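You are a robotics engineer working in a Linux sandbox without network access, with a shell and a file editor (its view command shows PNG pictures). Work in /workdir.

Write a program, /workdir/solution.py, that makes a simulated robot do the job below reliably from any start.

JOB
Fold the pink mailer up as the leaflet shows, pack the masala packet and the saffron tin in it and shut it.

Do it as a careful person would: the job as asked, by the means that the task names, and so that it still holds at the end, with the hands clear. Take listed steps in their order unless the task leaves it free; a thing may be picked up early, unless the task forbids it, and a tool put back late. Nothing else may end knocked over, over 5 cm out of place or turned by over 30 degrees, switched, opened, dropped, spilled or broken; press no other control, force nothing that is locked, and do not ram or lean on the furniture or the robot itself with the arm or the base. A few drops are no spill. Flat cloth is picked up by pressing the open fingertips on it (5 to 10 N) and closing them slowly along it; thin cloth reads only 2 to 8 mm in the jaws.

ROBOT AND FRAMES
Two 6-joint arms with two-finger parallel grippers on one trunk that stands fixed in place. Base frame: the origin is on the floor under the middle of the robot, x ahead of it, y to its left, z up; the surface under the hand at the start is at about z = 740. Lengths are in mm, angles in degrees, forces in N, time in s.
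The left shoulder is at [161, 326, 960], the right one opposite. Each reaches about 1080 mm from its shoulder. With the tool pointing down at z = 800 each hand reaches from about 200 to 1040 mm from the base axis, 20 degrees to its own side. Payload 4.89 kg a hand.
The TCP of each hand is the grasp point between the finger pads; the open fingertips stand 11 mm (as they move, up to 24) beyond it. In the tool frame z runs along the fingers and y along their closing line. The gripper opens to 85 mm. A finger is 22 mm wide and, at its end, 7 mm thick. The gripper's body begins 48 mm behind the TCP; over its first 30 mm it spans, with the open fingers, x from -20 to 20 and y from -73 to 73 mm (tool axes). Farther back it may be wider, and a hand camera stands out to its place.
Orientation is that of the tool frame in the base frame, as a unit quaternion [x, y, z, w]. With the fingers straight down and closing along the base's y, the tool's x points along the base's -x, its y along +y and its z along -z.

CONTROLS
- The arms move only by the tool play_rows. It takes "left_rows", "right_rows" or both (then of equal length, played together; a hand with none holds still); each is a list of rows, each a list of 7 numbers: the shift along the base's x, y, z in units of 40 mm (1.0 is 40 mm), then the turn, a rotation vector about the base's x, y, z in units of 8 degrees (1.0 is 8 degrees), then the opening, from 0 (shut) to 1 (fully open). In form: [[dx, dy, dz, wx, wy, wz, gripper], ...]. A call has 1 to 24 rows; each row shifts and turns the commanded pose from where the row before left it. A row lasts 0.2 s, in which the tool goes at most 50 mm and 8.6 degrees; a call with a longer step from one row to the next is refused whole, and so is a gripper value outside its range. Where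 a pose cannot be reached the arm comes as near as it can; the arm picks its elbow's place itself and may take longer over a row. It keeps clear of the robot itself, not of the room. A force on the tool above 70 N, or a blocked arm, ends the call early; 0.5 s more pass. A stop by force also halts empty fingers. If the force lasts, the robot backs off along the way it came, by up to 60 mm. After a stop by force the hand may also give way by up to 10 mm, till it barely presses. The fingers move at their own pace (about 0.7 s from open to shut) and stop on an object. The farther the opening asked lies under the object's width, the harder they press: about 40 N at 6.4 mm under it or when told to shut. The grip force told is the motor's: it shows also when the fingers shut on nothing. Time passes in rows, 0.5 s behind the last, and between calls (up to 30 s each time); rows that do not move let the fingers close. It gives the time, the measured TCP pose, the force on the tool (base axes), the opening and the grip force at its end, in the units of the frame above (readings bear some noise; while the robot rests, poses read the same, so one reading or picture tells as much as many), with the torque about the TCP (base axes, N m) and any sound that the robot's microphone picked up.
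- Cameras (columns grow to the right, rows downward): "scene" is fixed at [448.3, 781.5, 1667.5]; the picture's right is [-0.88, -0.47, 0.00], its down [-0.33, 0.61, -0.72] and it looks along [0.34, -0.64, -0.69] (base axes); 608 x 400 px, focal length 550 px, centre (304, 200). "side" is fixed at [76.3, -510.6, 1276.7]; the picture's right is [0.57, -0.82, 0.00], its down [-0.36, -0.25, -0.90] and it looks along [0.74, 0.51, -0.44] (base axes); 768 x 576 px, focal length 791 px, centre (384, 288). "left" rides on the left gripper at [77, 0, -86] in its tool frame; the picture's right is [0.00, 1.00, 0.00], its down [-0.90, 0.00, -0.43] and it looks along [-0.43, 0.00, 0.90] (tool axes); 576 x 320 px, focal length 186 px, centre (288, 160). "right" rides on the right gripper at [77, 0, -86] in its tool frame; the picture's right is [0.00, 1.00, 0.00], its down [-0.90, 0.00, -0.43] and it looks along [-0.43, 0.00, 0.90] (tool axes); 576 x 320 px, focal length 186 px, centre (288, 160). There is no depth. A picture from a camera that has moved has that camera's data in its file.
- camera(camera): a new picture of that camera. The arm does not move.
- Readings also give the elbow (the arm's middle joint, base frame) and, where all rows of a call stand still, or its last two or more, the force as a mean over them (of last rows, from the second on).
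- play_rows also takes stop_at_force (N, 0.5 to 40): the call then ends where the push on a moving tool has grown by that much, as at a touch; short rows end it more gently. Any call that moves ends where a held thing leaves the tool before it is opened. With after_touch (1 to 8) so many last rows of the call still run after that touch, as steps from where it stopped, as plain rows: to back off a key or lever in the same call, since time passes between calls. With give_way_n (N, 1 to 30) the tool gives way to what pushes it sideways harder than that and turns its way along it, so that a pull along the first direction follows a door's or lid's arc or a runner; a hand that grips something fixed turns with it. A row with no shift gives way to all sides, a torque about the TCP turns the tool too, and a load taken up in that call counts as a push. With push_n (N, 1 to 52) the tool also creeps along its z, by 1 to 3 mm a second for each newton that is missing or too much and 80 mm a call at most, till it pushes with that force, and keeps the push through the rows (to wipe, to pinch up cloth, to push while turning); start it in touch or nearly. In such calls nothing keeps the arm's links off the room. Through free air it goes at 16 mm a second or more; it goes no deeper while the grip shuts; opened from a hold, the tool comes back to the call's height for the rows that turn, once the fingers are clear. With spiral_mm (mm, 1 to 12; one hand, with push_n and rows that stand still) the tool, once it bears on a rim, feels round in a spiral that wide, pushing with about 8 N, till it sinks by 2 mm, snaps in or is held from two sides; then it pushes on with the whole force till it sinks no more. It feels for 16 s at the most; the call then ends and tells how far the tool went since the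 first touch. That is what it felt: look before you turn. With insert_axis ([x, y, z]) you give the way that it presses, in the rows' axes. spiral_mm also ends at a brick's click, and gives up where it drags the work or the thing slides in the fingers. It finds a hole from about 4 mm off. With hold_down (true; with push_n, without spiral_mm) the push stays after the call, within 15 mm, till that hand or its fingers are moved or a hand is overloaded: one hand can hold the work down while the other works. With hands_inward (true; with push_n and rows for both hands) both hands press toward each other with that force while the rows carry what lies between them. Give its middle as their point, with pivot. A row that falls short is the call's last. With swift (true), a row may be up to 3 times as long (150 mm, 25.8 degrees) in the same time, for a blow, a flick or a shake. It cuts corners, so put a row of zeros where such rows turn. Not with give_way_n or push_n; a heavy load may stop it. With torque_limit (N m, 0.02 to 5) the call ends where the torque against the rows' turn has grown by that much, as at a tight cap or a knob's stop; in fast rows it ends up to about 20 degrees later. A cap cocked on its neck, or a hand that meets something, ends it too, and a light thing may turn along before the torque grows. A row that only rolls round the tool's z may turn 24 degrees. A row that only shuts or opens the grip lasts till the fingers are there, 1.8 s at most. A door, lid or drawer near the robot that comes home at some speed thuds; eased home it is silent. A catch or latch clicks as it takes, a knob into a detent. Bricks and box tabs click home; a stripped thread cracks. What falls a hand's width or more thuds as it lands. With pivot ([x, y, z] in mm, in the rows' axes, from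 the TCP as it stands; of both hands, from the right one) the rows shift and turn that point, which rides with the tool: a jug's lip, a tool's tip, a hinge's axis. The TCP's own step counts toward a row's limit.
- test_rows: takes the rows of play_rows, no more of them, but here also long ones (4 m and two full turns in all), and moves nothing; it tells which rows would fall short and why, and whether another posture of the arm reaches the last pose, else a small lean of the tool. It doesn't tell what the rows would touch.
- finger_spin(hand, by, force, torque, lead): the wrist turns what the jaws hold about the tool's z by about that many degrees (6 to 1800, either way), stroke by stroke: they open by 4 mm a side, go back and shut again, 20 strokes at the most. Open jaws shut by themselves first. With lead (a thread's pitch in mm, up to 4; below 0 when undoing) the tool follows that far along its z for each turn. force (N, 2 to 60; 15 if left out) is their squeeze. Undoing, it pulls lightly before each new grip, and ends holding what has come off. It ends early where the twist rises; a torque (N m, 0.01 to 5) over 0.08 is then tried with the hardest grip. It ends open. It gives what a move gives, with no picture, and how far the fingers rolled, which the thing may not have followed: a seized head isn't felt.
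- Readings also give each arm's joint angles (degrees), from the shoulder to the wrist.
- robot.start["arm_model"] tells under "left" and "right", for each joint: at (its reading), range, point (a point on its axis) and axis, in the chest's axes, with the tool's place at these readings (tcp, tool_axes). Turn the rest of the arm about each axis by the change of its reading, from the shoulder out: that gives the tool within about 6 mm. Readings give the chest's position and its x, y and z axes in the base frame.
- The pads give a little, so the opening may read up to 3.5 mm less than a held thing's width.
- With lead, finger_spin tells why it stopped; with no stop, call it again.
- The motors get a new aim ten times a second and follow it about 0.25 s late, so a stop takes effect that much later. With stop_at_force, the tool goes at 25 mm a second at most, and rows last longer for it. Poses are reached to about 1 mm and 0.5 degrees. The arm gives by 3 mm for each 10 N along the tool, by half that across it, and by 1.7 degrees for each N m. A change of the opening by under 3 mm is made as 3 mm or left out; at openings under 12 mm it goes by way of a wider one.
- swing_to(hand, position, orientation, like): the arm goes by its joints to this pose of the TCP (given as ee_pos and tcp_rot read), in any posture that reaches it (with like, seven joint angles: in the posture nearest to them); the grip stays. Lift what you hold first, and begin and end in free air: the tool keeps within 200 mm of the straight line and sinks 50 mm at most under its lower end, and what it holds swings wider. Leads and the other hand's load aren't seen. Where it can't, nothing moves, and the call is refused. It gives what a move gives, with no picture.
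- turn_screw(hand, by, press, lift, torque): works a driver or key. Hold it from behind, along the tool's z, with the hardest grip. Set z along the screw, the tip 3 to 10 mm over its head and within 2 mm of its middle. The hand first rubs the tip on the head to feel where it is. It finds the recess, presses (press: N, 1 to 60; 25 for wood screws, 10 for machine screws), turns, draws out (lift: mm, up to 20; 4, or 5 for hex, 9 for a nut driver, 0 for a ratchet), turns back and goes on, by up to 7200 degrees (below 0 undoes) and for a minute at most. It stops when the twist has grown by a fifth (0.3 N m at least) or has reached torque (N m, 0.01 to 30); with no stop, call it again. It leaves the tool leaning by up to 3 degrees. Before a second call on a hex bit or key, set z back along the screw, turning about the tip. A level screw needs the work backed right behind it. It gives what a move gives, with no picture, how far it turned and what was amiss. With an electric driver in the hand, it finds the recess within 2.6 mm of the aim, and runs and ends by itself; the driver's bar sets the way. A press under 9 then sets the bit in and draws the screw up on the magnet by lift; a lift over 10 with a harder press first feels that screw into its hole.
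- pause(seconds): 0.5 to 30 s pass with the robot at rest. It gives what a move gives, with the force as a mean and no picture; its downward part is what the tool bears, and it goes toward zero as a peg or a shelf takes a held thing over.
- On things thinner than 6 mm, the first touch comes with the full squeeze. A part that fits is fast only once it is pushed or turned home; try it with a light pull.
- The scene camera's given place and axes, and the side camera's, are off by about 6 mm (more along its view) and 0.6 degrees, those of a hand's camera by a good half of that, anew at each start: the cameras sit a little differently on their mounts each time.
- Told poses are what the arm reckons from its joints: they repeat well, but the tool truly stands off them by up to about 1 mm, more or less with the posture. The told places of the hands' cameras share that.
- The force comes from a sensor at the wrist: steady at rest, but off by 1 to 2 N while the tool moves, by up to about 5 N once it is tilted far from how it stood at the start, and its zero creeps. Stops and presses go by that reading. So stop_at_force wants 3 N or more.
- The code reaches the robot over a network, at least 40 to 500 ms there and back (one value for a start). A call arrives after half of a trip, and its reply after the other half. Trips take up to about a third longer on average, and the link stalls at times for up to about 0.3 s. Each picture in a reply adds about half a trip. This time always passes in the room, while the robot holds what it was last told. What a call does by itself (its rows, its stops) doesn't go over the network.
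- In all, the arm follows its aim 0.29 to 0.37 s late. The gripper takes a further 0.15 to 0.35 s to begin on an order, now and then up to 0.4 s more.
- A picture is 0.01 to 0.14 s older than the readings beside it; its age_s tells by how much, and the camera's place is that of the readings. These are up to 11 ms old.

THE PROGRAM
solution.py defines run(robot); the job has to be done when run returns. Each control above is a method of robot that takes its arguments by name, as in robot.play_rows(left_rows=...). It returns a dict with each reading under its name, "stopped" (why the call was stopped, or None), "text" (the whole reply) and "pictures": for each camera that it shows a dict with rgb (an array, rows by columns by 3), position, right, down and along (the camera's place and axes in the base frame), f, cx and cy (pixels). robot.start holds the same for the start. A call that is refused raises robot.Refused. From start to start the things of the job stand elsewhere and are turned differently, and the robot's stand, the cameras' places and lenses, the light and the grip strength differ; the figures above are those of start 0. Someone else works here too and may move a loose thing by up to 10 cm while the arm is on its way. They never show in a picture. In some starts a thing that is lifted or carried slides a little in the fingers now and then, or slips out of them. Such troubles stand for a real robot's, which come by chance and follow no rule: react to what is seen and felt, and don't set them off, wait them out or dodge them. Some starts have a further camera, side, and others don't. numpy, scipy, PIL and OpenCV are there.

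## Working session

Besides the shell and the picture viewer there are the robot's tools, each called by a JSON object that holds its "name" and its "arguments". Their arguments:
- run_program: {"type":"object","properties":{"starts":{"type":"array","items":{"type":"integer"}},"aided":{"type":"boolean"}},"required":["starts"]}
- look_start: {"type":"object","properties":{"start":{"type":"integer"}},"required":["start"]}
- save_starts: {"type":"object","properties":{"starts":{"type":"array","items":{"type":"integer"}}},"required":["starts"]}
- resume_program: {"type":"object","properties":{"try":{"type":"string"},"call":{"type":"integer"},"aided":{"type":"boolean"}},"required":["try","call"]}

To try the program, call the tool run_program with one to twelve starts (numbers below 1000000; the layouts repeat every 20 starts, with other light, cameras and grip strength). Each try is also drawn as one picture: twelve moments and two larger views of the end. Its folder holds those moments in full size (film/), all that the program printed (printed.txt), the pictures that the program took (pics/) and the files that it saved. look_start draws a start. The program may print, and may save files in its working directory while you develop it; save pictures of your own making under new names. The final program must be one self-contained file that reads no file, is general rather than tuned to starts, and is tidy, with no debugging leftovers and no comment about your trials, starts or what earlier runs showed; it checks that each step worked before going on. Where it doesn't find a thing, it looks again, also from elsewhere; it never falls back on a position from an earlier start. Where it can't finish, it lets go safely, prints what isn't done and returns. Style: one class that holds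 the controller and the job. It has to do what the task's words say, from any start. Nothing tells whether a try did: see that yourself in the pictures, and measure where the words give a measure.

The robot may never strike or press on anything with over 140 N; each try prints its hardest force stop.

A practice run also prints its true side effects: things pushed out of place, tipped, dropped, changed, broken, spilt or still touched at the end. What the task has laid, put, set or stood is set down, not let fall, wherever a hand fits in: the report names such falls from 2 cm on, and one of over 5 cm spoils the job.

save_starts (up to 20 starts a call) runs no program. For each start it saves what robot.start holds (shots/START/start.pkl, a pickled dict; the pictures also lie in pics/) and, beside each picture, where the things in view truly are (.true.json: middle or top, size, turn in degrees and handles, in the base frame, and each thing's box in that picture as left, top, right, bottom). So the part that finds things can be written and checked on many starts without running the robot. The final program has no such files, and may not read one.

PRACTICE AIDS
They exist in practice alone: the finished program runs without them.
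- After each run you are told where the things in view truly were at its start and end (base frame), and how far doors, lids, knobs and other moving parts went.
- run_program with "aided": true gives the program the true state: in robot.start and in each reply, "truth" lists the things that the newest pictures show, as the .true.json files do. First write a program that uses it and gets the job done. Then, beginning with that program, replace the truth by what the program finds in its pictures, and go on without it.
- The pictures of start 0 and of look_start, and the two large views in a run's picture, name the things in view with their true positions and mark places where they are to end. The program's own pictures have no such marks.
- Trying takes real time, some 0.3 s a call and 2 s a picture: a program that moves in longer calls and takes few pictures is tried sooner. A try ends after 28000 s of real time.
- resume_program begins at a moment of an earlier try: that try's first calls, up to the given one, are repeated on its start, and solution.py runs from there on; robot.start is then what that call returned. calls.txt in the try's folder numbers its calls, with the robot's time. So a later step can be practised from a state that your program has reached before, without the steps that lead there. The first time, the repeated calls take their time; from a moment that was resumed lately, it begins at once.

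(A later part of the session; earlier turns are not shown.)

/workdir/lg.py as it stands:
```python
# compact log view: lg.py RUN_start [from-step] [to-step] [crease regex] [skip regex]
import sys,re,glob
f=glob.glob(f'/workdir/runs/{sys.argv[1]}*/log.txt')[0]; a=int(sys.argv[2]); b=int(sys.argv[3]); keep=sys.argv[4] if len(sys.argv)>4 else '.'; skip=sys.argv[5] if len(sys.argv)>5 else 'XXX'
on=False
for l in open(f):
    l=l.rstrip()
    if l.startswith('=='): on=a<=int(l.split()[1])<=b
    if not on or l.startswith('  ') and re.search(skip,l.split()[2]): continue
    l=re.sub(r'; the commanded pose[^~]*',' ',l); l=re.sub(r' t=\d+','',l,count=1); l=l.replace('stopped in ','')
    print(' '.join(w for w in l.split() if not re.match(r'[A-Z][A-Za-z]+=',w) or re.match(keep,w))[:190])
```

{"name": "run_program", "arguments": {"starts": [30,38,39,40,41,42], "aided": true}}

```text
start 30: the program ran to its end; ended at 444 s after 327 calls; force stops 1, the hardest at 70 N; side effects: gift mailer left side is still touched; gift mailer left inner is still touched; picture: runs/035_start30/film.png
truly, at the start (base frame, mm): pink mailer middle [744.0, -82.0, 741.0], turned -112.0 degrees; masala packet middle [812.0, 245.0, 749.0], turned 65.0 degrees; pink mailer inside top [748.0, -84.0, 743.0], turned -112.0 degrees; saffron tin middle [727.0, -380.0, 749.0], turned -177.0 degrees; pink mailer right inner wall middle [672.0, -260.0, 741.0], turned to 0.0 degrees (shut 90.0, open 0.0); pink mailer right front ear middle [624.0, -151.0, 741.0], turned to -0.0 degrees (shut 90.0, open 0.0); pink mailer right wall top middle [685.0, -227.0, 741.0], turned to 0.0 degrees (shut 90.0, open 0.0); pink mailer right outer wall middle [699.0, -194.0, 741.0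], turned to -0.0 degrees (shut 90.0, open 0.0); pink mailer left front ear middle [707.0, 51.0, 741.0], turned to -0.0 degrees (shut 90.0, open 0.0); pink mailer front wall middle [665.0, -50.0, 741.0], turned to 0.0 degrees (shut 90.0, open 0.0)
truly, at the end (base frame, mm): pink mailer middle [607.0, 259.0, 973.0], turned -150.0 degrees; masala packet middle [812.0, 326.0, 749.0], turned 30.0 degrees; pink mailer inside top [609.0, 255.0, 974.0], turned -150.0 degrees; saffron tin middle [728.0, -436.0, 749.0], turned -176.0 degrees; pink mailer left wall top middle [683.0, 296.0, 1040.0], turned to 63.6 degrees (shut 90.0, open 0.0); pink mailer left inner wall middle [679.0, 297.0, 1009.0], turned to 116.2 degrees (shut 90.0, open 0.0); pink mailer left outer wall middle [684.0, 301.0, 1006.0], turned to 90.2 degrees (shut 90.0, open 0.0); pink mailer left front ear middle [664.0, 329.0, 1011.0], turned to 89.8 degrees (shut 90.0, open 0.0); pink mailer left lid wing middle [736.0, 237.0, 1083.0], turned to -0.7 degrees (shut 90.0, open 0.0); pink mailer back wall middle [638.0, 205.0, 1000.0], turned to 81.0 degrees (shut 90.0, open 0.0); pink mailer front wall middle [579.0, 307.0, 1010.0], turned to 80.9 degrees (shut 90.0, open 0.0); pink mailer lid middle [648.0, 187.0, 1083.0], turned to -1.1 degrees (shut 90.0, open 0.0); pink mailer right back ear middle [549.0, 181.0, 1004.0], turned to 79.5 degrees (shut 90.0, open 0.0); pink mailer tuck flap middle [658.0, 169.0, 1161.0], turned to 1.0 degrees (shut 90.0, open 0.0); pink mailer right front ear middle [512.0, 242.0, 1010.0], turned to 77.4 degrees (shut 90.0, open 0.0); pink mailer right outer wall middle [508.0, 200.0, 992.0], turned to 35.8 degrees (shut 90.0, open 0.0)
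truly, parts that move: pink mailer right inner wall turns from 90 (shut) to 0 (open) degrees: 0 at the start, 0 to 6.3 on the way, 1 at the end; pink mailer right front ear turns from 90 (shut) to 0 (open) degrees: -0 at the start, -2.3 to 153.8 on the way, 77.4 at the end; pink mailer right wall top turns from 90 (shut) to 0 (open) degrees: 0 at the start, -0.5 to 7.5 on the way, 1 at the end; pink mailer right outer wall turns from 90 (shut) to 0 (open) degrees: -0 at the start, -0 to 94.9 on the way, 35.8 at the end; pink mailer left front ear turns from 90 (shut) to 0 (open) degrees: -0 at the start, -2.3 to 155.7 on the way, 89.8 at the end; pink mailer front wall turns from 90 (shut) to 0 (open) degrees: 0 at the start, 0 to 136 on the way, 80.9 at the end; pink mailer right back ear turns from 90 (shut) to 0 (open) degrees: 0 at the start, -0.6 to 156.8 on the way, 79.5 at the end; pink mailer left wall top turns from 90 (shut) to 0 (open) degrees: 0 at the start, -0.7 to 85.5 on the way, 63.6 at the end
lay the blank at the table's edge: stopped in row 6 (left hand): the force on the tool passed its limit at 70 N (the readings are from after the stop); the commanded pose is now the measured one
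roll the side walls in: the left wall is not locked
Stopped at 'roll the side walls in': the mailer is not to be seen. Not done: roll the side walls in, pack the tin, pack the packet, fold the tuck, tuck the lid in, press the lid shut.

start 38: the program ran to its end; ended at 535 s after 422 calls; force stops 0; side effects: none; picture: runs/035_start38/film.png
truly, at the start (base frame, mm): pink mailer middle [805.0, 92.0, 741.0], turned 151.0 degrees; masala packet middle [837.0, 305.0, 749.0], turned -86.0 degrees; pink mailer inside top [803.0, 89.0, 743.0], turned 151.0 degrees; saffron tin middle [829.0, -378.0, 749.0], turned -178.0 degrees; pink mailer tuck flap middle [683.0, -129.0, 741.0], turned to -0.0 degrees (shut 90.0, open 0.0); pink mailer lid middle [722.0, -58.0, 741.0], turned to -0.0 degrees (shut 90.0, open 0.0); pink mailer left lid wing middle [811.0, -107.0, 741.0], turned to 0.0 degrees (shut 90.0, open 0.0); pink mailer right lid wing middle [634.0, -9.0, 741.0], turned to 0.0 degrees (shut 90.0, open 0.0); pink mailer right inner wall middle [637.0, 185.0, 741.0], turned to 0.0 degrees (shut 90.0, open 0.0); pink mailer right wall top middle [668.0, 168.0, 741.0], turned to 0.0 degrees (shut 90.0, open 0.0); pink mailer right front ear middle [751.0, 219.0, 741.0], turned to -0.0 degrees (shut 90.0, open 0.0); pink mailer back wall middle [763.0, 16.0, 741.0], turned to -0.0 degrees (shut 90.0, open 0.0); pink mailer right outer wall middle [700.0, 151.0, 741.0], turned to -0.0 degrees (shut 90.0, open 0.0); pink mailer left back ear middle [859.0, -35.0, 741.0], turned to 0.0 degrees (shut 90.0, open 0.0); pink mailer right back ear middle [669.0, 70.0, 741.0], turned to 0.0 degrees (shut 90.0, open 0.0); pink mailer front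 wall middle [847.0, 168.0, 741.0], turned to 0.0 degrees (shut 90.0, open 0.0)
truly, at the end (base frame, mm): pink mailer right wall top middle [639.0, -87.0, 807.0], turned to 90.3 degrees (shut 90.0, open 0.0); pink mailer left wall top middle [643.0, 83.0, 807.0], turned to 90.1 degrees (shut 90.0, open 0.0); pink mailer right outer wall middle [639.0, -90.0, 774.0], turned to 89.6 degrees (shut 90.0, open 0.0); pink mailer right inner wall middle [639.0, -83.0, 775.0], turned to 89.1 degrees (shut 90.0, open 0.0); pink mailer left lid wing middle [644.0, 75.0, 780.0], turned to 89.1 degrees (shut 90.0, open 0.0); pink mailer left outer wall middle [643.0, 87.0, 774.0], turned to 89.6 degrees (shut 90.0, open 0.0); pink mailer left inner wall middle [643.0, 79.0, 775.0], turned to 89.3 degrees (shut 90.0, open 0.0); pink mailer front wall middle [586.0, 0.0, 774.0], turned to 89.3 degrees (shut 90.0, open 0.0); pink mailer lid middle [641.0, -2.0, 804.0], turned to 91.5 degrees (shut 90.0, open 0.0)
truly, parts that move: pink mailer tuck flap turns from 90 (shut) to 0 (open) degrees: -0 at the start, -0.1 to 114.7 on the way, 88.1 at the end; pink mailer lid turns from 90 (shut) to 0 (open) degrees: -0 at the start, -1.7 to 91.5 on the way, 91.5 at the end; pink mailer left lid wing turns from 90 (shut) to 0 (open) degrees: 0 at the start, -0.9 to 95.6 on the way, 89.1 at the end; pink mailer right lid wing turns from 90 (shut) to 0 (open) degrees: 0 at the start, 0 to 97.5 on the way, 89.1 at the end; pink mailer right inner wall turns from 90 (shut) to 0 (open) degrees: 0 at the start, 0 to 107.8 on the way, 89.1 at the end; pink mailer right wall top turns from 90 (shut) to 0 (open) degrees: 0 at the start, -0.4 to 99.1 on the way, 90.3 at the end; pink mailer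 right front ear turns from 90 (shut) to 0 (open) degrees: -0 at the start, -0 to 156 on the way, 89.5 at the end; pink mailer back wall turns from 90 (shut) to 0 (open) degrees: -0 at the start, -0.2 to 134.5 on the way, 91 at the end
The mailer is folded, packed and shut.

start 39: the program ran to its end; ended at 490 s after 368 calls; force stops 0; side effects: none; picture: runs/035_start39/film.png
truly, at the start (base frame, mm): pink mailer middle [738.0, 51.0, 741.0], turned -103.0 degrees; masala packet middle [955.0, 361.0, 749.0], turned -166.0 degrees; pink mailer inside top [741.0, 51.0, 743.0], turned -103.0 degrees; saffron tin middle [786.0, -242.0, 749.0], turned 154.0 degrees; pink mailer left inner wall middle [781.0, 239.0, 741.0], turned to 0.0 degrees (shut 90.0, open 0.0); pink mailer left front ear middle [679.0, 177.0, 741.0], turned to -0.0 degrees (shut 90.0, open 0.0); pink mailer left wall top middle [773.0, 204.0, 741.0], turned to 0.0 degrees (shut 90.0, open 0.0); pink mailer left outer wall middle [765.0, 169.0, 741.0], turned to -0.0 degrees (shut 90.0, open 0.0); pink mailer right inner wall middle [694.0, -136.0, 741.0], turned to 0.0 degrees (shut 90.0, open 0.0); pink mailer left back ear middle [845.0, 138.0, 741.0], turned to 0.0 degrees (shut 90.0, open 0.0); pink mailer front wall middle [654.0, 71.0, 741.0], turned to 0.0 degrees (shut 90.0, open 0.0); pink mailer right wall top middle [702.0, -101.0, 741.0], turned to 0.0 degrees (shut 90.0, open 0.0); pink mailer right front ear middle [630.0, -35.0, 741.0], turned to -0.0 degrees (shut 90.0, open 0.0); pink mailer right outer wall middle [710.0, -66.0, 741.0], turned to -0.0 degrees (shut 90.0, open 0.0); pink mailer back wall middle [822.0, 32.0, 741.0], turned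 to -0.0 degrees (shut 90.0, open 0.0); pink mailer left lid wing middle [927.0, 111.0, 741.0], turned to 0.0 degrees (shut 90.0, open 0.0)
truly, at the end (base frame, mm): pink mailer left wall top middle [701.0, 88.0, 807.0], turned to 89.0 degrees (shut 90.0, open 0.0); pink mailer right wall top middle [706.0, -83.0, 807.0], turned to 89.9 degrees (shut 90.0, open 0.0); pink mailer left lid wing middle [702.0, 80.0, 780.0], turned to 89.1 degrees (shut 90.0, open 0.0); pink mailer left outer wall middle [700.0, 91.0, 774.0], turned to 89.6 degrees (shut 90.0, open 0.0); pink mailer left inner wall middle [701.0, 84.0, 775.0], turned to 90.3 degrees (shut 90.0, open 0.0); pink mailer right outer wall middle [706.0, -86.0, 774.0], turned to 89.6 degrees (shut 90.0, open 0.0); pink mailer right inner wall middle [706.0, -79.0, 775.0], turned to 89.5 degrees (shut 90.0, open 0.0); pink mailer front wall middle [649.0, 1.0, 774.0], turned to 89.3 degrees (shut 90.0, open 0.0); pink mailer lid middle [704.0, 2.0, 804.0], turned to 91.5 degrees (shut 90.0, open 0.0); pink mailer back wall middle [757.0, 4.0, 774.0], turned to 91.0 degrees (shut 90.0, open 0.0)
truly, parts that move: pink mailer left inner wall turns from 90 (shut) to 0 (open) degrees: 0 at the start, 0 to 106.8 on the way, 90.3 at the end; pink mailer left front ear turns from 90 (shut) to 0 (open) degrees: -0 at the start, -1.3 to 156.3 on the way, 89.5 at the end; pink mailer left wall top turns from 90 (shut) to 0 (open) degrees: 0 at the start, -0.3 to 89.6 on the way, 89 at the end; pink mailer left outer wall turns from 90 (shut) to 0 (open) degrees: -0 at the start, -0 to 94.8 on the way, 89.6 at the end; pink mailer right inner wall turns from 90 (shut) to 0 (open) degrees: 0 at the start, 0 to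 107.8 on the way, 89.5 at the end; pink mailer left back ear turns from 90 (shut) to 0 (open) degrees: 0 at the start, -0.5 to 150.6 on the way, 89.5 at the end; pink mailer front wall turns from 90 (shut) to 0 (open) degrees: 0 at the start, -0.1 to 135 on the way, 89.3 at the end; pink mailer right wall top turns from 90 (shut) to 0 (open) degrees: 0 at the start, -0.4 to 99.1 on the way, 89.9 at the end
The mailer is folded, packed and shut.

start 40: the program ran to its end; ended at 593 s after 424 calls; force stops 0; side effects: none; picture: runs/035_start40/film.png
truly, at the start (base frame, mm): pink mailer middle [784.0, -75.0, 741.0], turned 28.0 degrees; masala packet middle [1009.0, 354.0, 749.0], turned 14.0 degrees; pink mailer inside top [782.0, -71.0, 743.0], turned 28.0 degrees; saffron tin middle [863.0, -256.0, 749.0], turned -104.0 degrees; pink mailer left front ear middle [729.0, -201.0, 741.0], turned to -0.0 degrees (shut 90.0, open 0.0); pink mailer left inner wall middle [615.0, -166.0, 741.0], turned to -0.0 degrees (shut 90.0, open 0.0); pink mailer left wall top middle [646.0, -149.0, 741.0], turned to -0.0 degrees (shut 90.0, open 0.0); pink mailer left outer wall middle [678.0, -132.0, 741.0], turned to -0.0 degrees (shut 90.0, open 0.0); pink mailer front wall middle [825.0, -151.0, 741.0], turned to 0.0 degrees (shut 90.0, open 0.0); pink mailer left back ear middle [648.0, -52.0, 741.0], turned to 0.0 degrees (shut 90.0, open 0.0); pink mailer right front ear middle [920.0, -98.0, 741.0], turned to -0.0 degrees (shut 90.0, open 0.0)
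truly, at the end (base frame, mm): pink mailer right wall top middle [695.0, -87.0, 807.0], turned to 89.2 degrees (shut 90.0, open 0.0); pink mailer left wall top middle [693.0, 83.0, 807.0], turned to 87.9 degrees (shut 90.0, open 0.0); pink mailer right lid wing middle [696.0, -79.0, 780.0], turned to 89.1 degrees (shut 90.0, open 0.0); pink mailer right outer wall middle [695.0, -91.0, 774.0], turned to 89.6 degrees (shut 90.0, open 0.0); pink mailer left lid wing middle [694.0, 75.0, 780.0], turned to 89.1 degrees (shut 90.0, open 0.0); pink mailer right inner wall middle [695.0, -83.0, 775.0], turned to 90.2 degrees (shut 90.0, open 0.0); pink mailer left outer wall middle [693.0, 86.0, 774.0], turned to 89.6 degrees (shut 90.0, open 0.0); pink mailer left inner wall middle [693.0, 79.0, 775.0], turned to 91.5 degrees (shut 90.0, open 0.0); pink mailer front wall middle [639.0, -3.0, 774.0], turned to 89.2 degrees (shut 90.0, open 0.0); pink mailer lid middle [694.0, -2.0, 804.0], turned to 91.5 degrees (shut 90.0, open 0.0)
truly, parts that move: pink mailer left front ear turns from 90 (shut) to 0 (open) degrees: -0 at the start, -0.8 to 157.2 on the way, 89.5 at the end; pink mailer left inner wall turns from 90 (shut) to 0 (open) degrees: -0 at the start, -0 to 109.7 on the way, 91.5 at the end; pink mailer left wall top turns from 90 (shut) to 0 (open) degrees: -0 at the start, -0.4 to 94.6 on the way, 87.9 at the end; pink mailer left outer wall turns from 90 (shut) to 0 (open) degrees: -0 at the start, -0.1 to 95.8 on the way, 89.6 at the end; pink mailer front wall turns from 90 (shut) to 0 (open) degrees: 0 at the start, 0 to 134.7 on the way, 89.2 at the end; pink mailer left back ear turns from 90 (shut) to 0 (open) degrees: 0 at the start, -0.2 to 150.4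 on the way, 89.5 at the end; pink mailer right front ear turns from 90 (shut) to 0 (open) degrees: -0 at the start, -0.8 to 157.2 on the way, 89.5 at the end; pink mailer right lid wing turns from 90 (shut) to 0 (open) degrees: 0 at the start, 0 to 95 on the way, 89.1 at the end
The mailer is folded, packed and shut.

start 41: the program ran to its end; ended at 655 s after 415 calls; force stops 0; side effects: none; picture: runs/035_start41/film.png
truly, at the start (base frame, mm): pink mailer middle [719.0, 15.0, 741.0], turned -112.0 degrees; masala packet middle [824.0, 294.0, 749.0], turned 30.0 degrees; pink mailer inside top [723.0, 13.0, 743.0], turned -112.0 degrees; saffron tin middle [733.0, -262.0, 749.0], turned -19.0 degrees; pink mailer right inner wall middle [646.0, -163.0, 741.0], turned to 0.0 degrees (shut 90.0, open 0.0); pink mailer right wall top middle [660.0, -130.0, 741.0], turned to 0.0 degrees (shut 90.0, open 0.0); pink mailer right front ear middle [599.0, -54.0, 741.0], turned to -0.0 degrees (shut 90.0, open 0.0); pink mailer right outer wall middle [673.0, -97.0, 741.0], turned to -0.0 degrees (shut 90.0, open 0.0); pink mailer right back ear middle [757.0, -118.0, 741.0], turned to 0.0 degrees (shut 90.0, open 0.0); pink mailer front wall middle [640.0, 47.0, 741.0], turned to 0.0 degrees (shut 90.0, open 0.0); pink mailer left front ear middle [682.0, 148.0, 741.0], turned to -0.0 degrees (shut 90.0, open 0.0); pink mailer right lid wing middle [840.0, -144.0, 741.0], turned to 0.0 degrees (shut 90.0, open 0.0); pink mailer back wall middle [800.0, -18.0, 741.0], turned to -0.0 degrees (shut 90.0, open 0.0); pink mailer left outer wall middle [766.0, 127.0, 741.0], turned to -0.0 degrees (shut 90.0, open 0.0); pink mailer left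 wall top middle [779.0, 160.0, 741.0], turned to 0.0 degrees (shut 90.0, open 0.0); pink mailer left inner wall middle [793.0, 192.0, 741.0], turned to 0.0 degrees (shut 90.0, open 0.0)
truly, at the end (base frame, mm): pink mailer right wall top middle [640.0, -86.0, 806.0], turned to 90.8 degrees (shut 90.0, open 0.0); pink mailer left wall top middle [642.0, 84.0, 807.0], turned to 89.0 degrees (shut 90.0, open 0.0); pink mailer right lid wing middle [641.0, -78.0, 780.0], turned to 89.1 degrees (shut 90.0, open 0.0); pink mailer right outer wall middle [640.0, -89.0, 774.0], turned to 89.6 degrees (shut 90.0, open 0.0); pink mailer left lid wing middle [644.0, 77.0, 780.0], turned to 89.1 degrees (shut 90.0, open 0.0); pink mailer left outer wall middle [642.0, 88.0, 774.0], turned to 89.6 degrees (shut 90.0, open 0.0); pink mailer right inner wall middle [640.0, -82.0, 774.0], turned to 88.5 degrees (shut 90.0, open 0.0); pink mailer left inner wall middle [642.0, 81.0, 775.0], turned to 90.4 degrees (shut 90.0, open 0.0); pink mailer front wall middle [587.0, 0.0, 774.0], turned to 89.3 degrees (shut 90.0, open 0.0); pink mailer lid middle [641.0, -1.0, 804.0], turned to 91.5 degrees (shut 90.0, open 0.0); pink mailer tuck flap middle [590.0, 0.0, 773.0], turned to 88.1 degrees (shut 90.0, open 0.0)
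truly, parts that move: pink mailer right inner wall turns from 90 (shut) to 0 (open) degrees: 0 at the start, 0 to 108.7 on the way, 88.5 at the end; pink mailer right wall top turns from 90 (shut) to 0 (open) degrees: 0 at the start, -0.6 to 99.1 on the way, 90.8 at the end; pink mailer right front ear turns from 90 (shut) to 0 (open) degrees: -0 at the start, -0.6 to 156.6 on the way, 89.5 at the end; pink mailer right outer wall turns from 90 (shut) to 0 (open) degrees: -0 at the start, -0 to 95.7 on the way, 89.6 at the end; pink mailer right back ear turns from 90 (shut) to 0 (open) degrees: 0 at the start, -0.4 to 156.6 on the way, 89.5 at the end; pink mailer front wall turns from 90 (shut) to 0 (open) degrees: 0 at the start, 0 to 134.5 on the way, 89.3 at the end; pink mailer left front ear turns from 90 (shut) to 0 (open) degrees: -0 at the start, -0.6 to 153.6 on the way, 89.5 at the end; pink mailer right lid wing turns from 90 (shut) to 0 (open) degrees: 0 at the start, -0.4 to 95.2 on the way, 89.1 at the end
The mailer is folded, packed and shut.

start 42: the program ran to its end; ended at 574 s after 399 calls; force stops 0; side effects: none; picture: runs/035_start42/film.png
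truly, at the start (base frame, mm): pink mailer middle [786.0, -184.0, 741.0], turned -12.0 degrees; masala packet middle [796.0, 249.0, 749.0], turned 111.0 degrees; pink mailer inside top [787.0, -180.0, 743.0], turned -12.0 degrees; saffron tin middle [814.0, -430.0, 749.0], turned -132.0 degrees; pink mailer left lid wing middle [723.0, 5.0, 741.0], turned to 0.0 degrees (shut 90.0, open 0.0); pink mailer left back ear middle [697.0, -78.0, 741.0], turned to 0.0 degrees (shut 90.0, open 0.0); pink mailer left inner wall middle [598.0, -144.0, 741.0], turned to 0.0 degrees (shut 90.0, open 0.0); pink mailer left front ear middle [662.0, -245.0, 741.0], turned to -0.0 degrees (shut 90.0, open 0.0); pink mailer left wall top middle [633.0, -151.0, 741.0], turned to -0.0 degrees (shut 90.0, open 0.0); pink mailer front wall middle [768.0, -268.0, 741.0], turned to 0.0 degrees (shut 90.0, open 0.0); pink mailer left outer wall middle [668.0, -159.0, 741.0], turned to -0.0 degrees (shut 90.0, open 0.0); pink mailer lid middle [822.0, -16.0, 741.0], turned to -0.0 degrees (shut 90.0, open 0.0); pink mailer tuck flap middle [838.0, 63.0, 741.0], turned to -0.0 degrees (shut 90.0, open 0.0); pink mailer back wall middle [804.0, -99.0, 741.0], turned to -0.0 degrees (shut 90.0, open 0.0)
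truly, at the end (base frame, mm): pink mailer middle [646.0, -2.0, 741.0], turned -91.0 degrees; masala packet middle [650.0, 16.0, 752.0], turned 178.0 degrees; saffron tin middle [661.0, -50.0, 752.0], turned -130.0 degrees; pink mailer tuck flap middle [603.0, -1.0, 882.0], turned to 59.9 degrees (shut 90.0, open 0.0); pink mailer right lid wing middle [645.0, -80.0, 832.0], turned to 87.8 degrees (shut 90.0, open 0.0); pink mailer left lid wing middle [649.0, 76.0, 832.0], turned to 87.7 degrees (shut 90.0, open 0.0); pink mailer right wall top middle [644.0, -87.0, 807.0], turned to 89.6 degrees (shut 90.0, open 0.0); pink mailer left wall top middle [648.0, 83.0, 807.0], turned to 90.2 degrees (shut 90.0, open 0.0); pink mailer right outer wall middle [644.0, -91.0, 774.0], turned to 89.6 degrees (shut 90.0, open 0.0); pink mailer right inner wall middle [644.0, -83.0, 775.0], turned to 89.8 degrees (shut 90.0, open 0.0); pink mailer left outer wall middle [648.0, 86.0, 774.0], turned to 89.6 degrees (shut 90.0, open 0.0); pink mailer left inner wall middle [648.0, 79.0, 775.0], turned to 89.2 degrees (shut 90.0, open 0.0); pink mailer lid middle [665.0, -3.0, 847.0], turned to 38.4 degrees (shut 90.0, open 0.0); pink mailer front wall middle [591.0, -1.0, 774.0], turned to 89.0 degrees (shut 90.0, open 0.0); pink mailer back wall middle [699.0, -3.0, 774.0], turned to 91.2 degrees (shut 90.0, open 0.0)
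truly, parts that move: pink mailer left lid wing turns from 90 (shut) to 0 (open) degrees: 0 at the start, 0 to 97 on the way, 87.7 at the end; pink mailer left back ear turns from 90 (shut) to 0 (open) degrees: 0 at the start, -0.4 to 152.9 on the way, 89.5 at the end; pink mailer left inner wall turns from 90 (shut) to 0 (open) degrees: 0 at the start, -0.1 to 109.9 on the way, 89.2 at the end; pink mailer left front ear turns from 90 (shut) to 0 (open) degrees: -0 at the start, -0.8 to 155.9 on the way, 89.5 at the end; pink mailer left wall top turns from 90 (shut) to 0 (open) degrees: -0 at the start, -0.4 to 98.5 on the way, 90.2 at the end; pink mailer front wall turns from 90 (shut) to 0 (open) degrees: 0 at the start, 0 to 134.7 on the way, 89 at the end; pink mailer left outer wall turns from 90 (shut) to 0 (open) degrees: -0 at the start, -0 to 95.4 on the way, 89.6 at the end; pink mailer lid turns from 90 (shut) to 0 (open) degrees: -0 at the start, -1.3 to 57 on the way, 38.4 at the end
Stopped at 'tuck the lid in': it did not work. Not done: tuck the lid in, press the lid shut.
```

```bash
cd /workdir && python3 lg.py 035_start30 3 3 XXX | head -40; python3 lg.py 035_start30 11 11 'FR|BA|L' | cut -c1-170
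```

```text
== 3 lay the blank at the table's edge call 48 real 43
49 slide L(-191,-30,33) F(-0,1,0) w0.0 R(102,177,33) F(0,-0,1) w0.0
#c 53 slide6 0.97>0.97 shift 0.5 true 1.1 err(-0.0,-0.3,-0.2)
54 slide L(-191,-30,2) F(-0,-2,13) w0.0 R(102,177,3) F(2,-3,14) w0.0
55 slide L(-246,-83,2) F(0,0,2) w0.0 R(46,124,4) F(-1,-1,3) w0.0 | stops so far: 1, the hardest at 70 N STOP row 6 (left hand): the force on the tool passed its limit at 70 N (the readings a
!! Stuck row 6 (left hand): the force on the tool passed its limit at 70 N (the readings are from after the stop)
56 back_off L(-246,-83,2) F(-0,-0,3) w0.0 R(47,125,4) F(-1,-1,3) w0.0 | stops so far: 1, the hardest at 70 N
57 back_off L(-246,-83,72) F(-1,-0,0) w0.0 R(47,125,73) F(0,-0,0) w0.0 | stops so far: 1, the hardest at 70 N
58 back_off L(-246,-83,200) F(-1,0,0) w0.0 R(47,125,200) F(0,-0,-0) w0.0 | stops so far: 1, the hardest at 70 N
59 look L(-160,-249,210) F(-1,1,0) w0.0 R(137,-128,210) F(-0,-1,-0) w0.0 | stops so far: 1, the hardest at 70 N
#63 (0.4s) look7 in 96.3 y -20.3 yaw -112.4 err(-0.2,-1.3,-0.4)
64 slide L(-50,86,32) F(-1,0,0) w0.0 R(193,32,33) F(0,-0,0) w0.0 | stops so far: 1, the hardest at 70 N
#c 68 slide8 0.97>0.97 shift 0.6 true 2.1 err(-0.2,-1.6,-0.3)
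69 slide L(-50,86,2) F(-2,-4,13) w0.0 R(192,33,3) F(1,-1,15) w0.0 | stops so far: 1, the hardest at 70 N
70 slide L(-72,-49,2) F(1,6,12) w0.0 R(167,20,3) F(8,2,16) w0.0 | stops so far: 1, the hardest at 70 N
71 slide L(-73,-52,132) F(-0,-0,0) w0.0 R(165,18,132) F(0,0,-0) w0.0 | stops so far: 1, the hardest at 70 N
72 look L(-111,-204,209) F(-1,0,1) w0.0 R(186,-81,210) F(0,-1,-0) w0.0 | stops so far: 1, the hardest at 70 N
#76 (0.4s) look9 in 40.1 y 6.0 yaw -96.5 err(-0.4,-1.0,-0.5)
77 slide L(-190,30,32) F(-1,0,0) w0.0 R(192,31,33) F(0,-0,1) w0.0 | stops so far: 1, the hardest at 70 N
#c 81 slide10 0.97>0.97 shift 0.6 true 2.0 err(-0.1,-1.0,-0.3)
82 slide L(-190,30,2) F(-2,-2,14) w0.0 R(192,31,3) F(2,-4,16) w0.0 | stops so far: 1, the hardest at 70 N
83 slide L(-183,-23,2) F(-2,6,14) w0.0 R(195,32,3) F(-5,-0,15) w0.0 | stops so far: 1, the hardest at 70 N
84 slide L(-182,-26,133) F(0,1,0) w0.0 R(197,31,133) F(-0,-0,-0) w0.0 | stops so far: 1, the hardest at 70 N
85 look L(-142,-108,210) F(-2,1,0) w0.0 R(176,-70,210) F(-1,-1,-0) w0.0 | stops so far: 1, the hardest at 70 N
#89 (0.4s) look11 in 25.3 y 2.3 yaw -92.1 err(-0.2,-0.7,-0.1)
90 slide L(-190,30,33) F(0,1,0) w0.0 R(192,31,33) F(-0,-0,0) w0.0 | stops so far: 1, the hardest at 70 N
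#c 94 slide12 0.97>0.97 shift 0.4 true 0.9 err(0.0,-0.7,0.0)
95 slide L(-191,30,2) F(-1,-3,14) w0.0 R(192,32,3) F(0,-2,14) w0.0 | stops so far: 1, the hardest at 70 N
96 slide L(-189,15,2) F(-2,7,13) w0.0 R(193,32,3) F(-2,-2,16) w0.0 | stops so far: 1, the hardest at 70 N
97 slide L(-188,11,132) F(-0,-0,0) w0.0 R(194,31,133) F(0,-1,0) w0.0 | stops so far: 1, the hardest at 70 N
98 look L(-154,-81,210) F(-1,2,-0) w0.0 R(166,-69,211) F(-1,-1,-1) w0.0 | stops so far: 1, the hardest at 70 N
#102 (0.4s) look13 in 20.8 y 1.1 yaw -90.8 err(-0.7,-0.9,0.2)
== 11 roll the side walls in call 247 real 254
248 square_walls L(-89,1,152) F(-1,-0,1) w85.2 R(88,11,129) F(0,-2,0) w31.9 | stops so far: 1, the hardest at 70 N ~ Lfrea=80 Lbaea=83 Lwa=47
249 square_walls L(-89,1,77) F(0,1,0) w85.2 R(88,11,104) F(-0,-2,0) w31.9 | stops so far: 1, the hardest at 70 N ~ Lfrea=80 Lbaea=83 Lwa=47
#c 253 square_walls35 0.96>0.96 shift 1.2 true 2.0 err(0.5,0.0,-0.3)
254 square_walls L(-89,2,62) F(-0,1,7) w87.1 | stops so far: 1, the hardest at 70 N ~ Lfrea=80 Lbaea=83 Lwa=47
255 square_walls L(-90,2,55) F(-0,0,5) w57.7 | stops so far: 1, the hardest at 70 N ~ Lfrea=80 Lbaea=83 Lwa=42
256 square_walls L(-89,2,51) F(-0,1,7) w46.8 | stops so far: 1, the hardest at 70 N ~ Lfrea=81 Lbaea=84 Lwa=39
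257 square_walls L(-89,2,47) F(-0,0,8) w25.1 | stops so far: 1, the hardest at 70 N ~ Lfrea=81 Lbaea=83 Lwa=35
258 square_walls L(-90,2,49) F(-1,1,7) w32.9 | stops so far: 1, the hardest at 70 N ~ Lfrea=81 Lbaea=83 Lwa=35
259 square_walls L(-90,2,49) F(-0,1,7) w35.6 R(88,11,21) F(-0,-1,1) w31.9 | stops so far: 1, the hardest at 70 N ~ Lfrea=81 Lbaea=83 Lwa=35
260 square_walls L(-89,2,49) F(0,1,8) w35.3 R(87,10,21) F(-2,-2,0) w3.1 | stops so far: 1, the hardest at 70 N ~ BA=82 Lfrea=78 Lbaea=80 Lwa=35
261 square_walls L(-90,1,155) F(0,1,-1) w33.2 | stops so far: 1, the hardest at 70 N ~ FR=83 BA=82
262 square_walls R(87,53,20) F(-0,-6,11) w2.8 | stops so far: 1, the hardest at 70 N ~ FR=83 BA=82 Lfrea=75
263 look L(-161,-76,211) F(-0,1,0) w0.0 R(87,53,20) F(-0,-6,11) w2.8 | stops so far: 1, the hardest at 70 N ~ FR=83 BA=82 Lfrea=75 Lbaea=78
#266 (1.7s) look36 in 71.1 y -1.6 yaw -89.6 err(1.6,0.4,-0.6) FR=82/83 BA=83/83 Lfrea=84/75 Lbaea=81/78 Lwa=33
267 roll_wall L(-214,-1,42) F(-5,1,4) w49.6 R(85,11,20) F(-0,-5,11) w2.8 | stops so far: 1, the hardest at 70 N ~ FR=83 BA=83 Lwa=36
268 roll_wall L(-120,-1,102) F(-1,1,0) w49.6 R(85,11,20) F(0,-4,8) w2.8 | stops so far: 1, the hardest at 70 N ~ FR=83 BA=83 Lfrea=89 Lwa=86 Lri=3 Lli=3
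269 roll_wall L(-75,14,39) F(-0,0,3) w49.9 R(85,11,20) F(0,-3,9) w2.8 | stops so far: 1, the hardest at 70 N ~ BA=83 Lfrea=90 Lbaea=90 Lwa=90 Lri=85 Lli=52
270 roll_wall L(-73,22,27) F(-3,0,3) w46.8 R(85,11,20) F(0,-3,8) w2.8 | stops so far: 1, the hardest at 70 N ~ FR=83 BA=83 Lfrea=91 Lbaea=91 Lwa=90 Lri=85 Lli=63
271 squeeze_wall L(-73,22,28) F(-4,1,3) w46.8 R(85,11,20) F(1,-4,9) w2.8 | stops so far: 1, the hardest at 70 N ~ FR=83 BA=83 Lfrea=91 Lbaea=91 Lwa=90 Lri=85 Lli=63
272 squeeze_wall L(-84,22,24) F(0,1,0) w45.9 R(85,11,20) F(0,-4,8) w2.8 | stops so far: 1, the hardest at 70 N ~ BA=83 Lfrea=89 Lbaea=89 Lwa=90 Lri=86 Lli=75
273 squeeze_wall L(-86,23,24) F(-5,-1,4) w16.7 R(85,12,19) F(0,-1,8) w2.8 | stops so far: 1, the hardest at 70 N ~ BA=84 Lfrea=91 Lbaea=91 Lwa=90 Lri=68 Lli=110
274 squeeze_wall L(-84,22,25) F(-1,1,0) w12.4 | stops so far: 1, the hardest at 70 N STOP row 5 (left hand): the held thing left the tool ~ BA=84 Lfrea=90 Lbaea=90 Lwa=90
275 squeeze_wall L(-85,22,23) F(-1,1,0) w12.4 R(83,9,19) F(2,-1,6) w2.8 | stops so far: 1, the hardest at 70 N ~ BA=84 Lfrea=90 Lbaea=90 Lwa=90 Lri=70 Lli=108
276 squeeze_wall L(-86,21,23) F(-3,1,0) w9.3 R(83,9,19) F(2,-1,6) w3.1 | stops so far: 1, the hardest at 70 N ~ BA=84 Lfrea=90 Lbaea=90 Lwa=90 Lri=70 Lli=110
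277 seat_wall L(-85,23,23) F(-1,1,0) w14.9 R(83,9,19) F(1,-2,5) w3.1 | stops so far: 1, the hardest at 70 N ~ BA=84 Lfrea=90 Lbaea=90 Lwa=90 Lri=69 Lli=109
278 seat_wall L(-86,22,22) F(0,1,0) w15.2 R(82,8,19) F(-1,-2,6) w2.8 | stops so far: 1, the hardest at 70 N ~ BA=84 Lfrea=89 Lbaea=89 Lwa=90 Lri=69 Lli=106
279 squeeze_wall L(-86,22,23) F(-0,1,1) w20.5 R(82,8,19) F(-1,-1,4) w2.8 | stops so far: 1, the hardest at 70 N ~ BA=84 Lfrea=89 Lbaea=89 Lwa=89 Lri=69 Lli=103
280 squeeze_wall L(-86,22,23) F(-7,-2,2) w20.8 R(83,9,19) F(2,-0,5) w3.1 | stops so far: 1, the hardest at 70 N ~ BA=84 Lfrea=92 Lbaea=92 Lwa=91 Lri=69 Lli=106
281 squeeze_wall L(-86,21,23) F(-8,-2,2) w15.5 R(84,9,19) F(5,0,6) w3.1 | stops so far: 1, the hardest at 70 N ~ BA=84 Lfrea=90 Lbaea=90 Lwa=90 Lri=69 Lli=111
282 squeeze_wall L(-85,22,23) F(-1,1,0) w11.5 | stops so far: 1, the hardest at 70 N STOP row 5 (left hand): the held thing left the tool ~ BA=84 Lfrea=90 Lbaea=90 Lwa=90
283 squeeze_wall L(-85,22,23) F(-2,0,0) w11.5 R(83,9,19) F(2,-1,6) w3.1 | stops so far: 1, the hardest at 70 N ~ BA=84 Lfrea=90 Lbaea=90 Lwa=90 Lri=69 Lli=108
284 squeeze_wall L(-86,22,23) F(-5,-1,0) w9.3 R(83,9,19) F(2,0,6) w3.1 | stops so far: 1, the hardest at 70 N ~ BA=84 Lfrea=90 Lbaea=90 Lwa=90 Lri=70 Lli=110
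285 seat_wall L(-85,22,23) F(-1,1,1) w14.9 R(83,8,19) F(1,-2,6) w3.1 | stops so far: 1, the hardest at 70 N ~ BA=84 Lfrea=90 Lbaea=90 Lwa=90 Lri=69 Lli=109
286 seat_wall L(-86,22,22) F(-0,1,-0) w15.2 R(82,8,19) F(-1,-2,4) w2.8 | stops so far: 1, the hardest at 70 N ~ BA=84 Lfrea=89 Lbaea=89 Lwa=90 Lri=69 Lli=105
287 squeeze_wall L(-86,22,23) F(-1,1,0) w20.1 R(82,8,19) F(-1,-2,4) w2.8 | stops so far: 1, the hardest at 70 N ~ BA=84 Lfrea=89 Lbaea=89 Lwa=89 Lri=69 Lli=102
288 squeeze_wall L(-85,22,23) F(-5,-1,1) w20.8 R(83,8,19) F(3,0,4) w3.1 | stops so far: 1, the hardest at 70 N ~ BA=84 Lfrea=92 Lbaea=92 Lwa=91 Lri=69 Lli=105
289 squeeze_wall L(-86,22,23) F(-8,-2,2) w15.2 R(84,9,19) F(6,0,4) w3.1 | stops so far: 1, the hardest at 70 N ~ BA=84 Lfrea=90 Lbaea=90 Lwa=90 Lri=69 Lli=111
290 squeeze_wall L(-85,22,23) F(-1,1,1) w12.4 | stops so far: 1, the hardest at 70 N STOP row 5 (left hand): the held thing left the tool ~ BA=84 Lfrea=90 Lbaea=90 Lwa=90
291 squeeze_wall L(-85,22,23) F(-1,1,1) w12.4 R(83,8,19) F(0,-2,3) w2.8 | stops so far: 1, the hardest at 70 N ~ BA=84 Lfrea=90 Lbaea=90 Lwa=90 Lri=69 Lli=108
292 squeeze_wall L(-86,22,23) F(-4,-0,1) w9.3 R(83,8,19) F(1,-2,4) w2.8 | stops so far: 1, the hardest at 70 N ~ BA=84 Lfrea=90 Lbaea=90 Lwa=90 Lri=70 Lli=110
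293 seat_wall L(-85,22,23) F(-1,1,0) w14.9 R(83,8,19) F(1,-2,4) w2.8 | stops so far: 1, the hardest at 70 N ~ BA=84 Lfrea=90 Lbaea=90 Lwa=90 Lri=69 Lli=109
294 seat_wall L(-86,22,23) F(0,1,0) w15.2 R(82,8,19) F(-0,-2,4) w2.8 | stops so far: 1, the hardest at 70 N ~ BA=85 Lfrea=89 Lbaea=89 Lwa=90 Lri=69 Lli=106
295 squeeze_wall L(-86,22,23) F(-0,2,1) w20.5 R(82,8,19) F(-0,-1,5) w2.8 | stops so far: 1, the hardest at 70 N ~ BA=85 Lfrea=89 Lbaea=89 Lwa=89 Lri=69 Lli=102
296 squeeze_wall L(-85,21,23) F(-2,1,0) w19.2 R(84,9,19) F(2,-0,4) w3.1 | stops so far: 1, the hardest at 70 N ~ BA=85 Lfrea=90 Lbaea=90 Lwa=90 Lri=68 Lli=107
297 squeeze_wall L(-86,21,23) F(-6,-1,1) w16.7 R(84,9,19) F(4,-0,4) w3.1 | stops so far: 1, the hardest at 70 N ~ BA=85 Lfrea=91 Lbaea=91 Lwa=90 Lri=69 Lli=109
298 squeeze_wall L(-85,22,23) F(-0,1,1) w13.9 | stops so far: 1, the hardest at 70 N STOP row 5 (left hand): the held thing left the tool ~ BA=85 Lfrea=89 Lbaea=89 Lwa=90
299 squeeze_wall L(-85,22,23) F(-0,2,1) w13.9 R(82,8,18) F(-0,-2,4) w2.8 | stops so far: 1, the hardest at 70 N ~ BA=85 Lfrea=89 Lbaea=89 Lwa=90 Lri=69 Lli=106
300 squeeze_wall L(-86,22,23) F(-4,1,0) w9.3 R(83,8,19) F(1,-2,4) w2.8 | stops so far: 1, the hardest at 70 N ~ BA=85 Lfrea=90 Lbaea=90 Lwa=90 Lri=69 Lli=111
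301 seat_wall L(-84,23,23) F(-0,2,0) w15.2 R(83,8,18) F(0,-2,4) w2.8 | stops so far: 1, the hardest at 70 N ~ BA=85 Lfrea=89 Lbaea=89 Lwa=90 Lri=70 Lli=105
302 seat_wall L(-85,22,23) F(-0,2,-0) w15.2 R(82,8,18) F(-1,-2,3) w2.8 | stops so far: 1, the hardest at 70 N ~ BA=85 Lfrea=89 Lbaea=89 Lwa=90 Lri=68 Lli=106
303 squeeze_wall L(-85,22,23) F(-0,2,0) w20.1 R(82,8,18) F(-1,-3,4) w2.8 | stops so far: 1, the hardest at 70 N ~ BA=85 Lfrea=89 Lbaea=89 Lwa=89 Lri=68 Lli=103
304 squeeze_wall L(-85,21,23) F(-7,-1,1) w20.5 R(84,9,19) F(3,-0,4) w3.1 | stops so far: 1, the hardest at 70 N ~ BA=85 Lfrea=92 Lbaea=92 Lwa=90 Lri=69 Lli=106
305 squeeze_wall L(-86,21,22) F(-7,-1,1) w16.7 R(84,9,18) F(4,0,4) w3.1 | stops so far: 1, the hardest at 70 N ~ BA=85 Lfrea=91 Lbaea=91 Lwa=90 Lri=68 Lli=110
306 squeeze_wall L(-85,22,23) F(-1,0,1) w10.8 R(83,8,18) F(1,-1,4) w3.1 | stops so far: 1, the hardest at 70 N ~ BA=85 Lfrea=90 Lbaea=90 Lwa=90 Lri=69 Lli=109
307 squeeze_wall L(-86,22,23) F(-3,1,-0) w9.3 R(83,8,18) F(1,-1,4) w3.1 | stops so far: 1, the hardest at 70 N ~ BA=85 Lfrea=90 Lbaea=90 Lwa=90 Lri=70 Lli=110
308 seat_wall L(-85,22,23) F(-0,1,0) w15.2 R(83,8,18) F(1,-0,4) w2.8 | stops so far: 1, the hardest at 70 N ~ BA=85 Lfrea=90 Lbaea=90 Lwa=90 Lri=69 Lli=110
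309 seat_wall L(-85,22,23) F(-0,1,-0) w15.2 R(82,8,18) F(-1,-2,4) w2.8 | stops so far: 1, the hardest at 70 N ~ BA=85 Lfrea=89 Lbaea=89 Lwa=90 Lri=69 Lli=106
!! Stuck the left wall is not locked
310 back_off L(-86,21,24) F(-1,1,0) w29.1 R(82,8,18) F(-0,-2,0) w16.7 | stops so far: 1, the hardest at 70 N ~ BA=82 Lfrea=89 Lbaea=89 Lwa=89 Lri=68 Lli=95
311 back_off L(-85,-16,82) F(-1,2,-0) w29.4 R(83,-25,78) F(-0,-2,-1) w16.7 | stops so far: 1, the hardest at 70 N ~ BA=80 Lfrea=89 Lbaea=89 Lwa=88 Lri=63 Lli=90
312 back_off L(-85,-16,200) F(-1,1,0) w29.4 R(83,-25,200) F(0,-2,-0) w16.7 | stops so far: 1, the hardest at 70 N ~ FR=80 BA=80 Lfrea=89 Lbaea=89 Lwa=88 Lri=61 Lli=90
313 look L(-162,-120,209) F(-0,1,-0) w9.3 R(158,-122,211) F(-1,-1,-0) w0.0 | stops so far: 1, the hardest at 70 N ~ FR=80 BA=80 Lfrea=90 Lbaea=90 Lwa=90 Lri=64 Lli=116
318 look L(-222,-60,240) F(-0,1,-0) w9.3 R(218,-63,240) F(-1,-1,-1) w0.0 | stops so far: 1, the hardest at 70 N ~ FR=81 BA=81 Lfrea=90 Lbaea=90 Lwa=90 Lri=64 Lli=116
323 look L(-282,1,270) F(1,1,0) w9.3 R(279,-3,270) F(-1,-1,-1) w0.0 | stops so far: 1, the hardest at 70 N ~ FR=81 BA=81 Lfrea=90 Lwa=90 Lri=64 Lli=116
#327 (9.0s) look37 in 71.1 y -1.6 yaw -89.6 err(87.6,-260.6,60.4) FR=82/81 BA=83/81 Lfrea=84/90 Lbaea=81 Lwa=33/90 Lri=3/64 Lli=3/116
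```

```bash
cd /workdir && python3 lg.py 035_start42 15 16 'LI|TU|[LR]wi' | cut -c1-170; echo; python3 lg.py 035_start41 15 16 'LI|TU|[LR]wi' | cut -c1-170
```

```text
== 15 tuck the lid in call 375 real 412
376 fold_wings L(-149,61,189) F(1,-0,2) w40.0 R(148,60,188) F(-1,-2,-0) w40.0 ~ TU=58
#c 380 fold_wings50 0.94>0.94 shift 1.2 true 1.7 err(0.5,0.9,0.4)
381 fold_wings L(-103,59,124) F(2,-0,2) w40.0 R(102,58,122) F(-1,-2,-0) w40.0 ~ TU=58
382 fold_wings L(-103,59,123) F(1,-0,2) w2.9 R(102,58,122) F(-1,-2,-1) w2.9 ~ TU=58
383 fold_wings L(-74,22,119) F(-4,-0,2) w2.9 R(74,21,117) F(3,0,1) w2.9 ~ LI=9 TU=58 Lwi=97 Rwi=95
384 fold_wings L(-76,4,100) F(-4,-0,3) w3.2 R(76,3,99) F(2,0,2) w3.2 ~ LI=32 TU=58 Lwi=93 Rwi=92
385 leave_wing L(-76,4,100) F(-3,1,4) w2.9 R(76,2,98) F(-1,-1,-1) w34.1 ~ LI=32 TU=58 Lwi=93 Rwi=87
386 leave_wing L(-76,4,100) F(-3,1,4) w2.9 R(74,-72,127) F(-1,-1,-1) w34.1 ~ LI=32 TU=58 Lwi=93 Rwi=87
387 tuck_in L(-76,4,100) F(-3,-1,3) w2.9 R(15,-20,148) F(-0,1,2) w56.4 ~ LI=32 TU=58 Lwi=92 Rwi=87
388 leave_wing L(-76,3,100) F(-2,0,2) w34.1 ~ LI=32 TU=58 Lwi=87 Rwi=87
389 leave_wing L(-75,-71,128) F(-2,1,1) w34.1 ~ LI=32 TU=58 Lwi=87 Rwi=87
390 tuck_in L(-118,-5,97) F(1,-1,0) w0.0 ~ LI=31 TU=59 Lwi=87 Rwi=86
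391 tuck_in L(-92,-4,65) F(-1,-5,13) w0.0 ~ LI=31 TU=59 Lwi=87 Rwi=86
392 tuck_in L(-93,-4,65) F(0,-2,12) w0.0 R(14,-18,91) F(-2,5,20) w59.5 ~ LI=57 TU=103 Lwi=88 Rwi=88
393 tuck_in L(-92,-4,65) F(1,-2,12) w0.0 R(15,-23,179) F(-1,0,-0) w56.0 ~ LI=38 TU=60 Lwi=88 Rwi=88
394 tuck_in L(-92,-4,159) F(1,-0,0) w0.0 ~ LI=38 TU=60 Lwi=88 Rwi=88
395 look L(-163,-122,211) F(-0,-1,2) w0.0 R(157,-131,210) F(-1,-1,-1) w0.0 ~ LI=38 TU=60 Lwi=88 Rwi=88
#399 (2.0s) look51 in 76.7 y -2.3 yaw -91.4 err(1.2,-0.3,-0.4) LI=37/38 TU=62/60 Lwi=90/88 Rwi=90/88
!! check failed

== 15 tuck the lid in call 379 real 451
380 fold_wings L(-149,62,188) F(2,0,-1) w40.0 R(148,60,188) F(-0,3,-0) w40.0 ~ TU=58
#c 384 fold_wings52 0.91>0.91 shift 1.2 true 1.1 err(-0.9,0.4,-0.6)
385 fold_wings L(-103,58,123) F(2,-0,-0) w40.0 R(103,57,123) F(-0,3,-0) w40.0 ~ TU=58
386 fold_wings L(-103,59,123) F(2,-0,0) w2.9 R(103,58,122) F(-1,3,0) w2.9 ~ TU=58
387 fold_wings L(-74,15,112) F(0,-1,0) w2.9 R(75,14,112) F(3,4,-1) w2.9 ~ LI=16 TU=58 Lwi=97 Rwi=95
388 fold_wings L(-75,3,99) F(1,-4,2) w2.9 R(77,3,99) F(2,5,-1) w3.1 ~ LI=32 TU=58 Lwi=92 Rwi=92
389 leave_wing R(77,2,99) F(3,6,-1) w34.1 ~ LI=32 TU=58 Lwi=92 Rwi=87
390 leave_wing R(75,-71,127) F(4,6,-2) w34.1 ~ LI=32 TU=58 Lwi=92 Rwi=87
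391 tuck_in R(15,-20,148) F(-0,0,2) w55.9 ~ LI=32 TU=58 Lwi=92 Rwi=87
392 leave_wing L(-76,2,99) F(1,-3,0) w34.1 ~ LI=32 TU=58 Lwi=87 Rwi=87
393 leave_wing L(-74,-71,128) F(1,-3,-0) w34.1 ~ LI=31 TU=59 Lwi=87 Rwi=86
394 tuck_in L(-117,-5,97) F(1,-0,-0) w0.0 ~ LI=30 TU=61 Lwi=86 Rwi=86
395 tuck_in L(-92,-4,65) F(-0,-3,14) w0.0 ~ LI=30 TU=61 Lwi=86 Rwi=86
396 tuck_in L(-92,-4,65) F(0,-2,14) w0.0 R(15,-22,83) F(-1,1,5) w56.4 ~ LI=69 TU=104 Lwi=89 Rwi=89
397 tuck_in L(-92,-4,65) F(0,-2,13) w0.0 R(16,-23,180) F(-0,-0,-0) w55.9 ~ LI=69 TU=104 Lwi=89 Rwi=89
398 tuck_in L(-92,-4,159) F(1,0,-1) w0.0 ~ LI=69 TU=104 Lwi=89 Rwi=89
399 look L(-158,-124,211) F(2,-0,0) w0.0 R(161,-124,210) F(1,4,-1) w0.0 ~ LI=69 TU=104 Lwi=89 Rwi=89
#403 (1.5s) look53 in 73.1 y -0.3 yaw -91.0 err(-0.4,0.7,0.0) LI=69/69 TU=106/104 Lwi=89/89 Rwi=88/89
== 16 press the lid shut call 403 real 495
404 press_lid R(0,-31,115) F(0,1,-1) w0.0 ~ LI=69 TU=104 Lwi=89 Rwi=89
#c 408 press_lid54 0.97>0.97 shift 0.4 true 0.9 err(-0.4,0.9,-0.1)
409 press_lid R(0,-31,65) F(1,-1,8) w0.0 ~ LI=92 TU=88 Lwi=89
410 press_lid R(0,-31,161) F(0,1,-0) w0.0 ~ LI=92 TU=88 Lwi=89
411 look L(-157,-125,211) F(2,-0,-0) w0.0 R(162,-121,209) F(1,4,-1) w0.0 ~ LI=92 TU=88 Lwi=89
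#415 (1.9s) look55 in 73.2 y -0.3 yaw -90.9 err(-0.3,0.7,0.1) LI=89/92 TU=90/88 Lwi=89/89 Rwi=88/89
```

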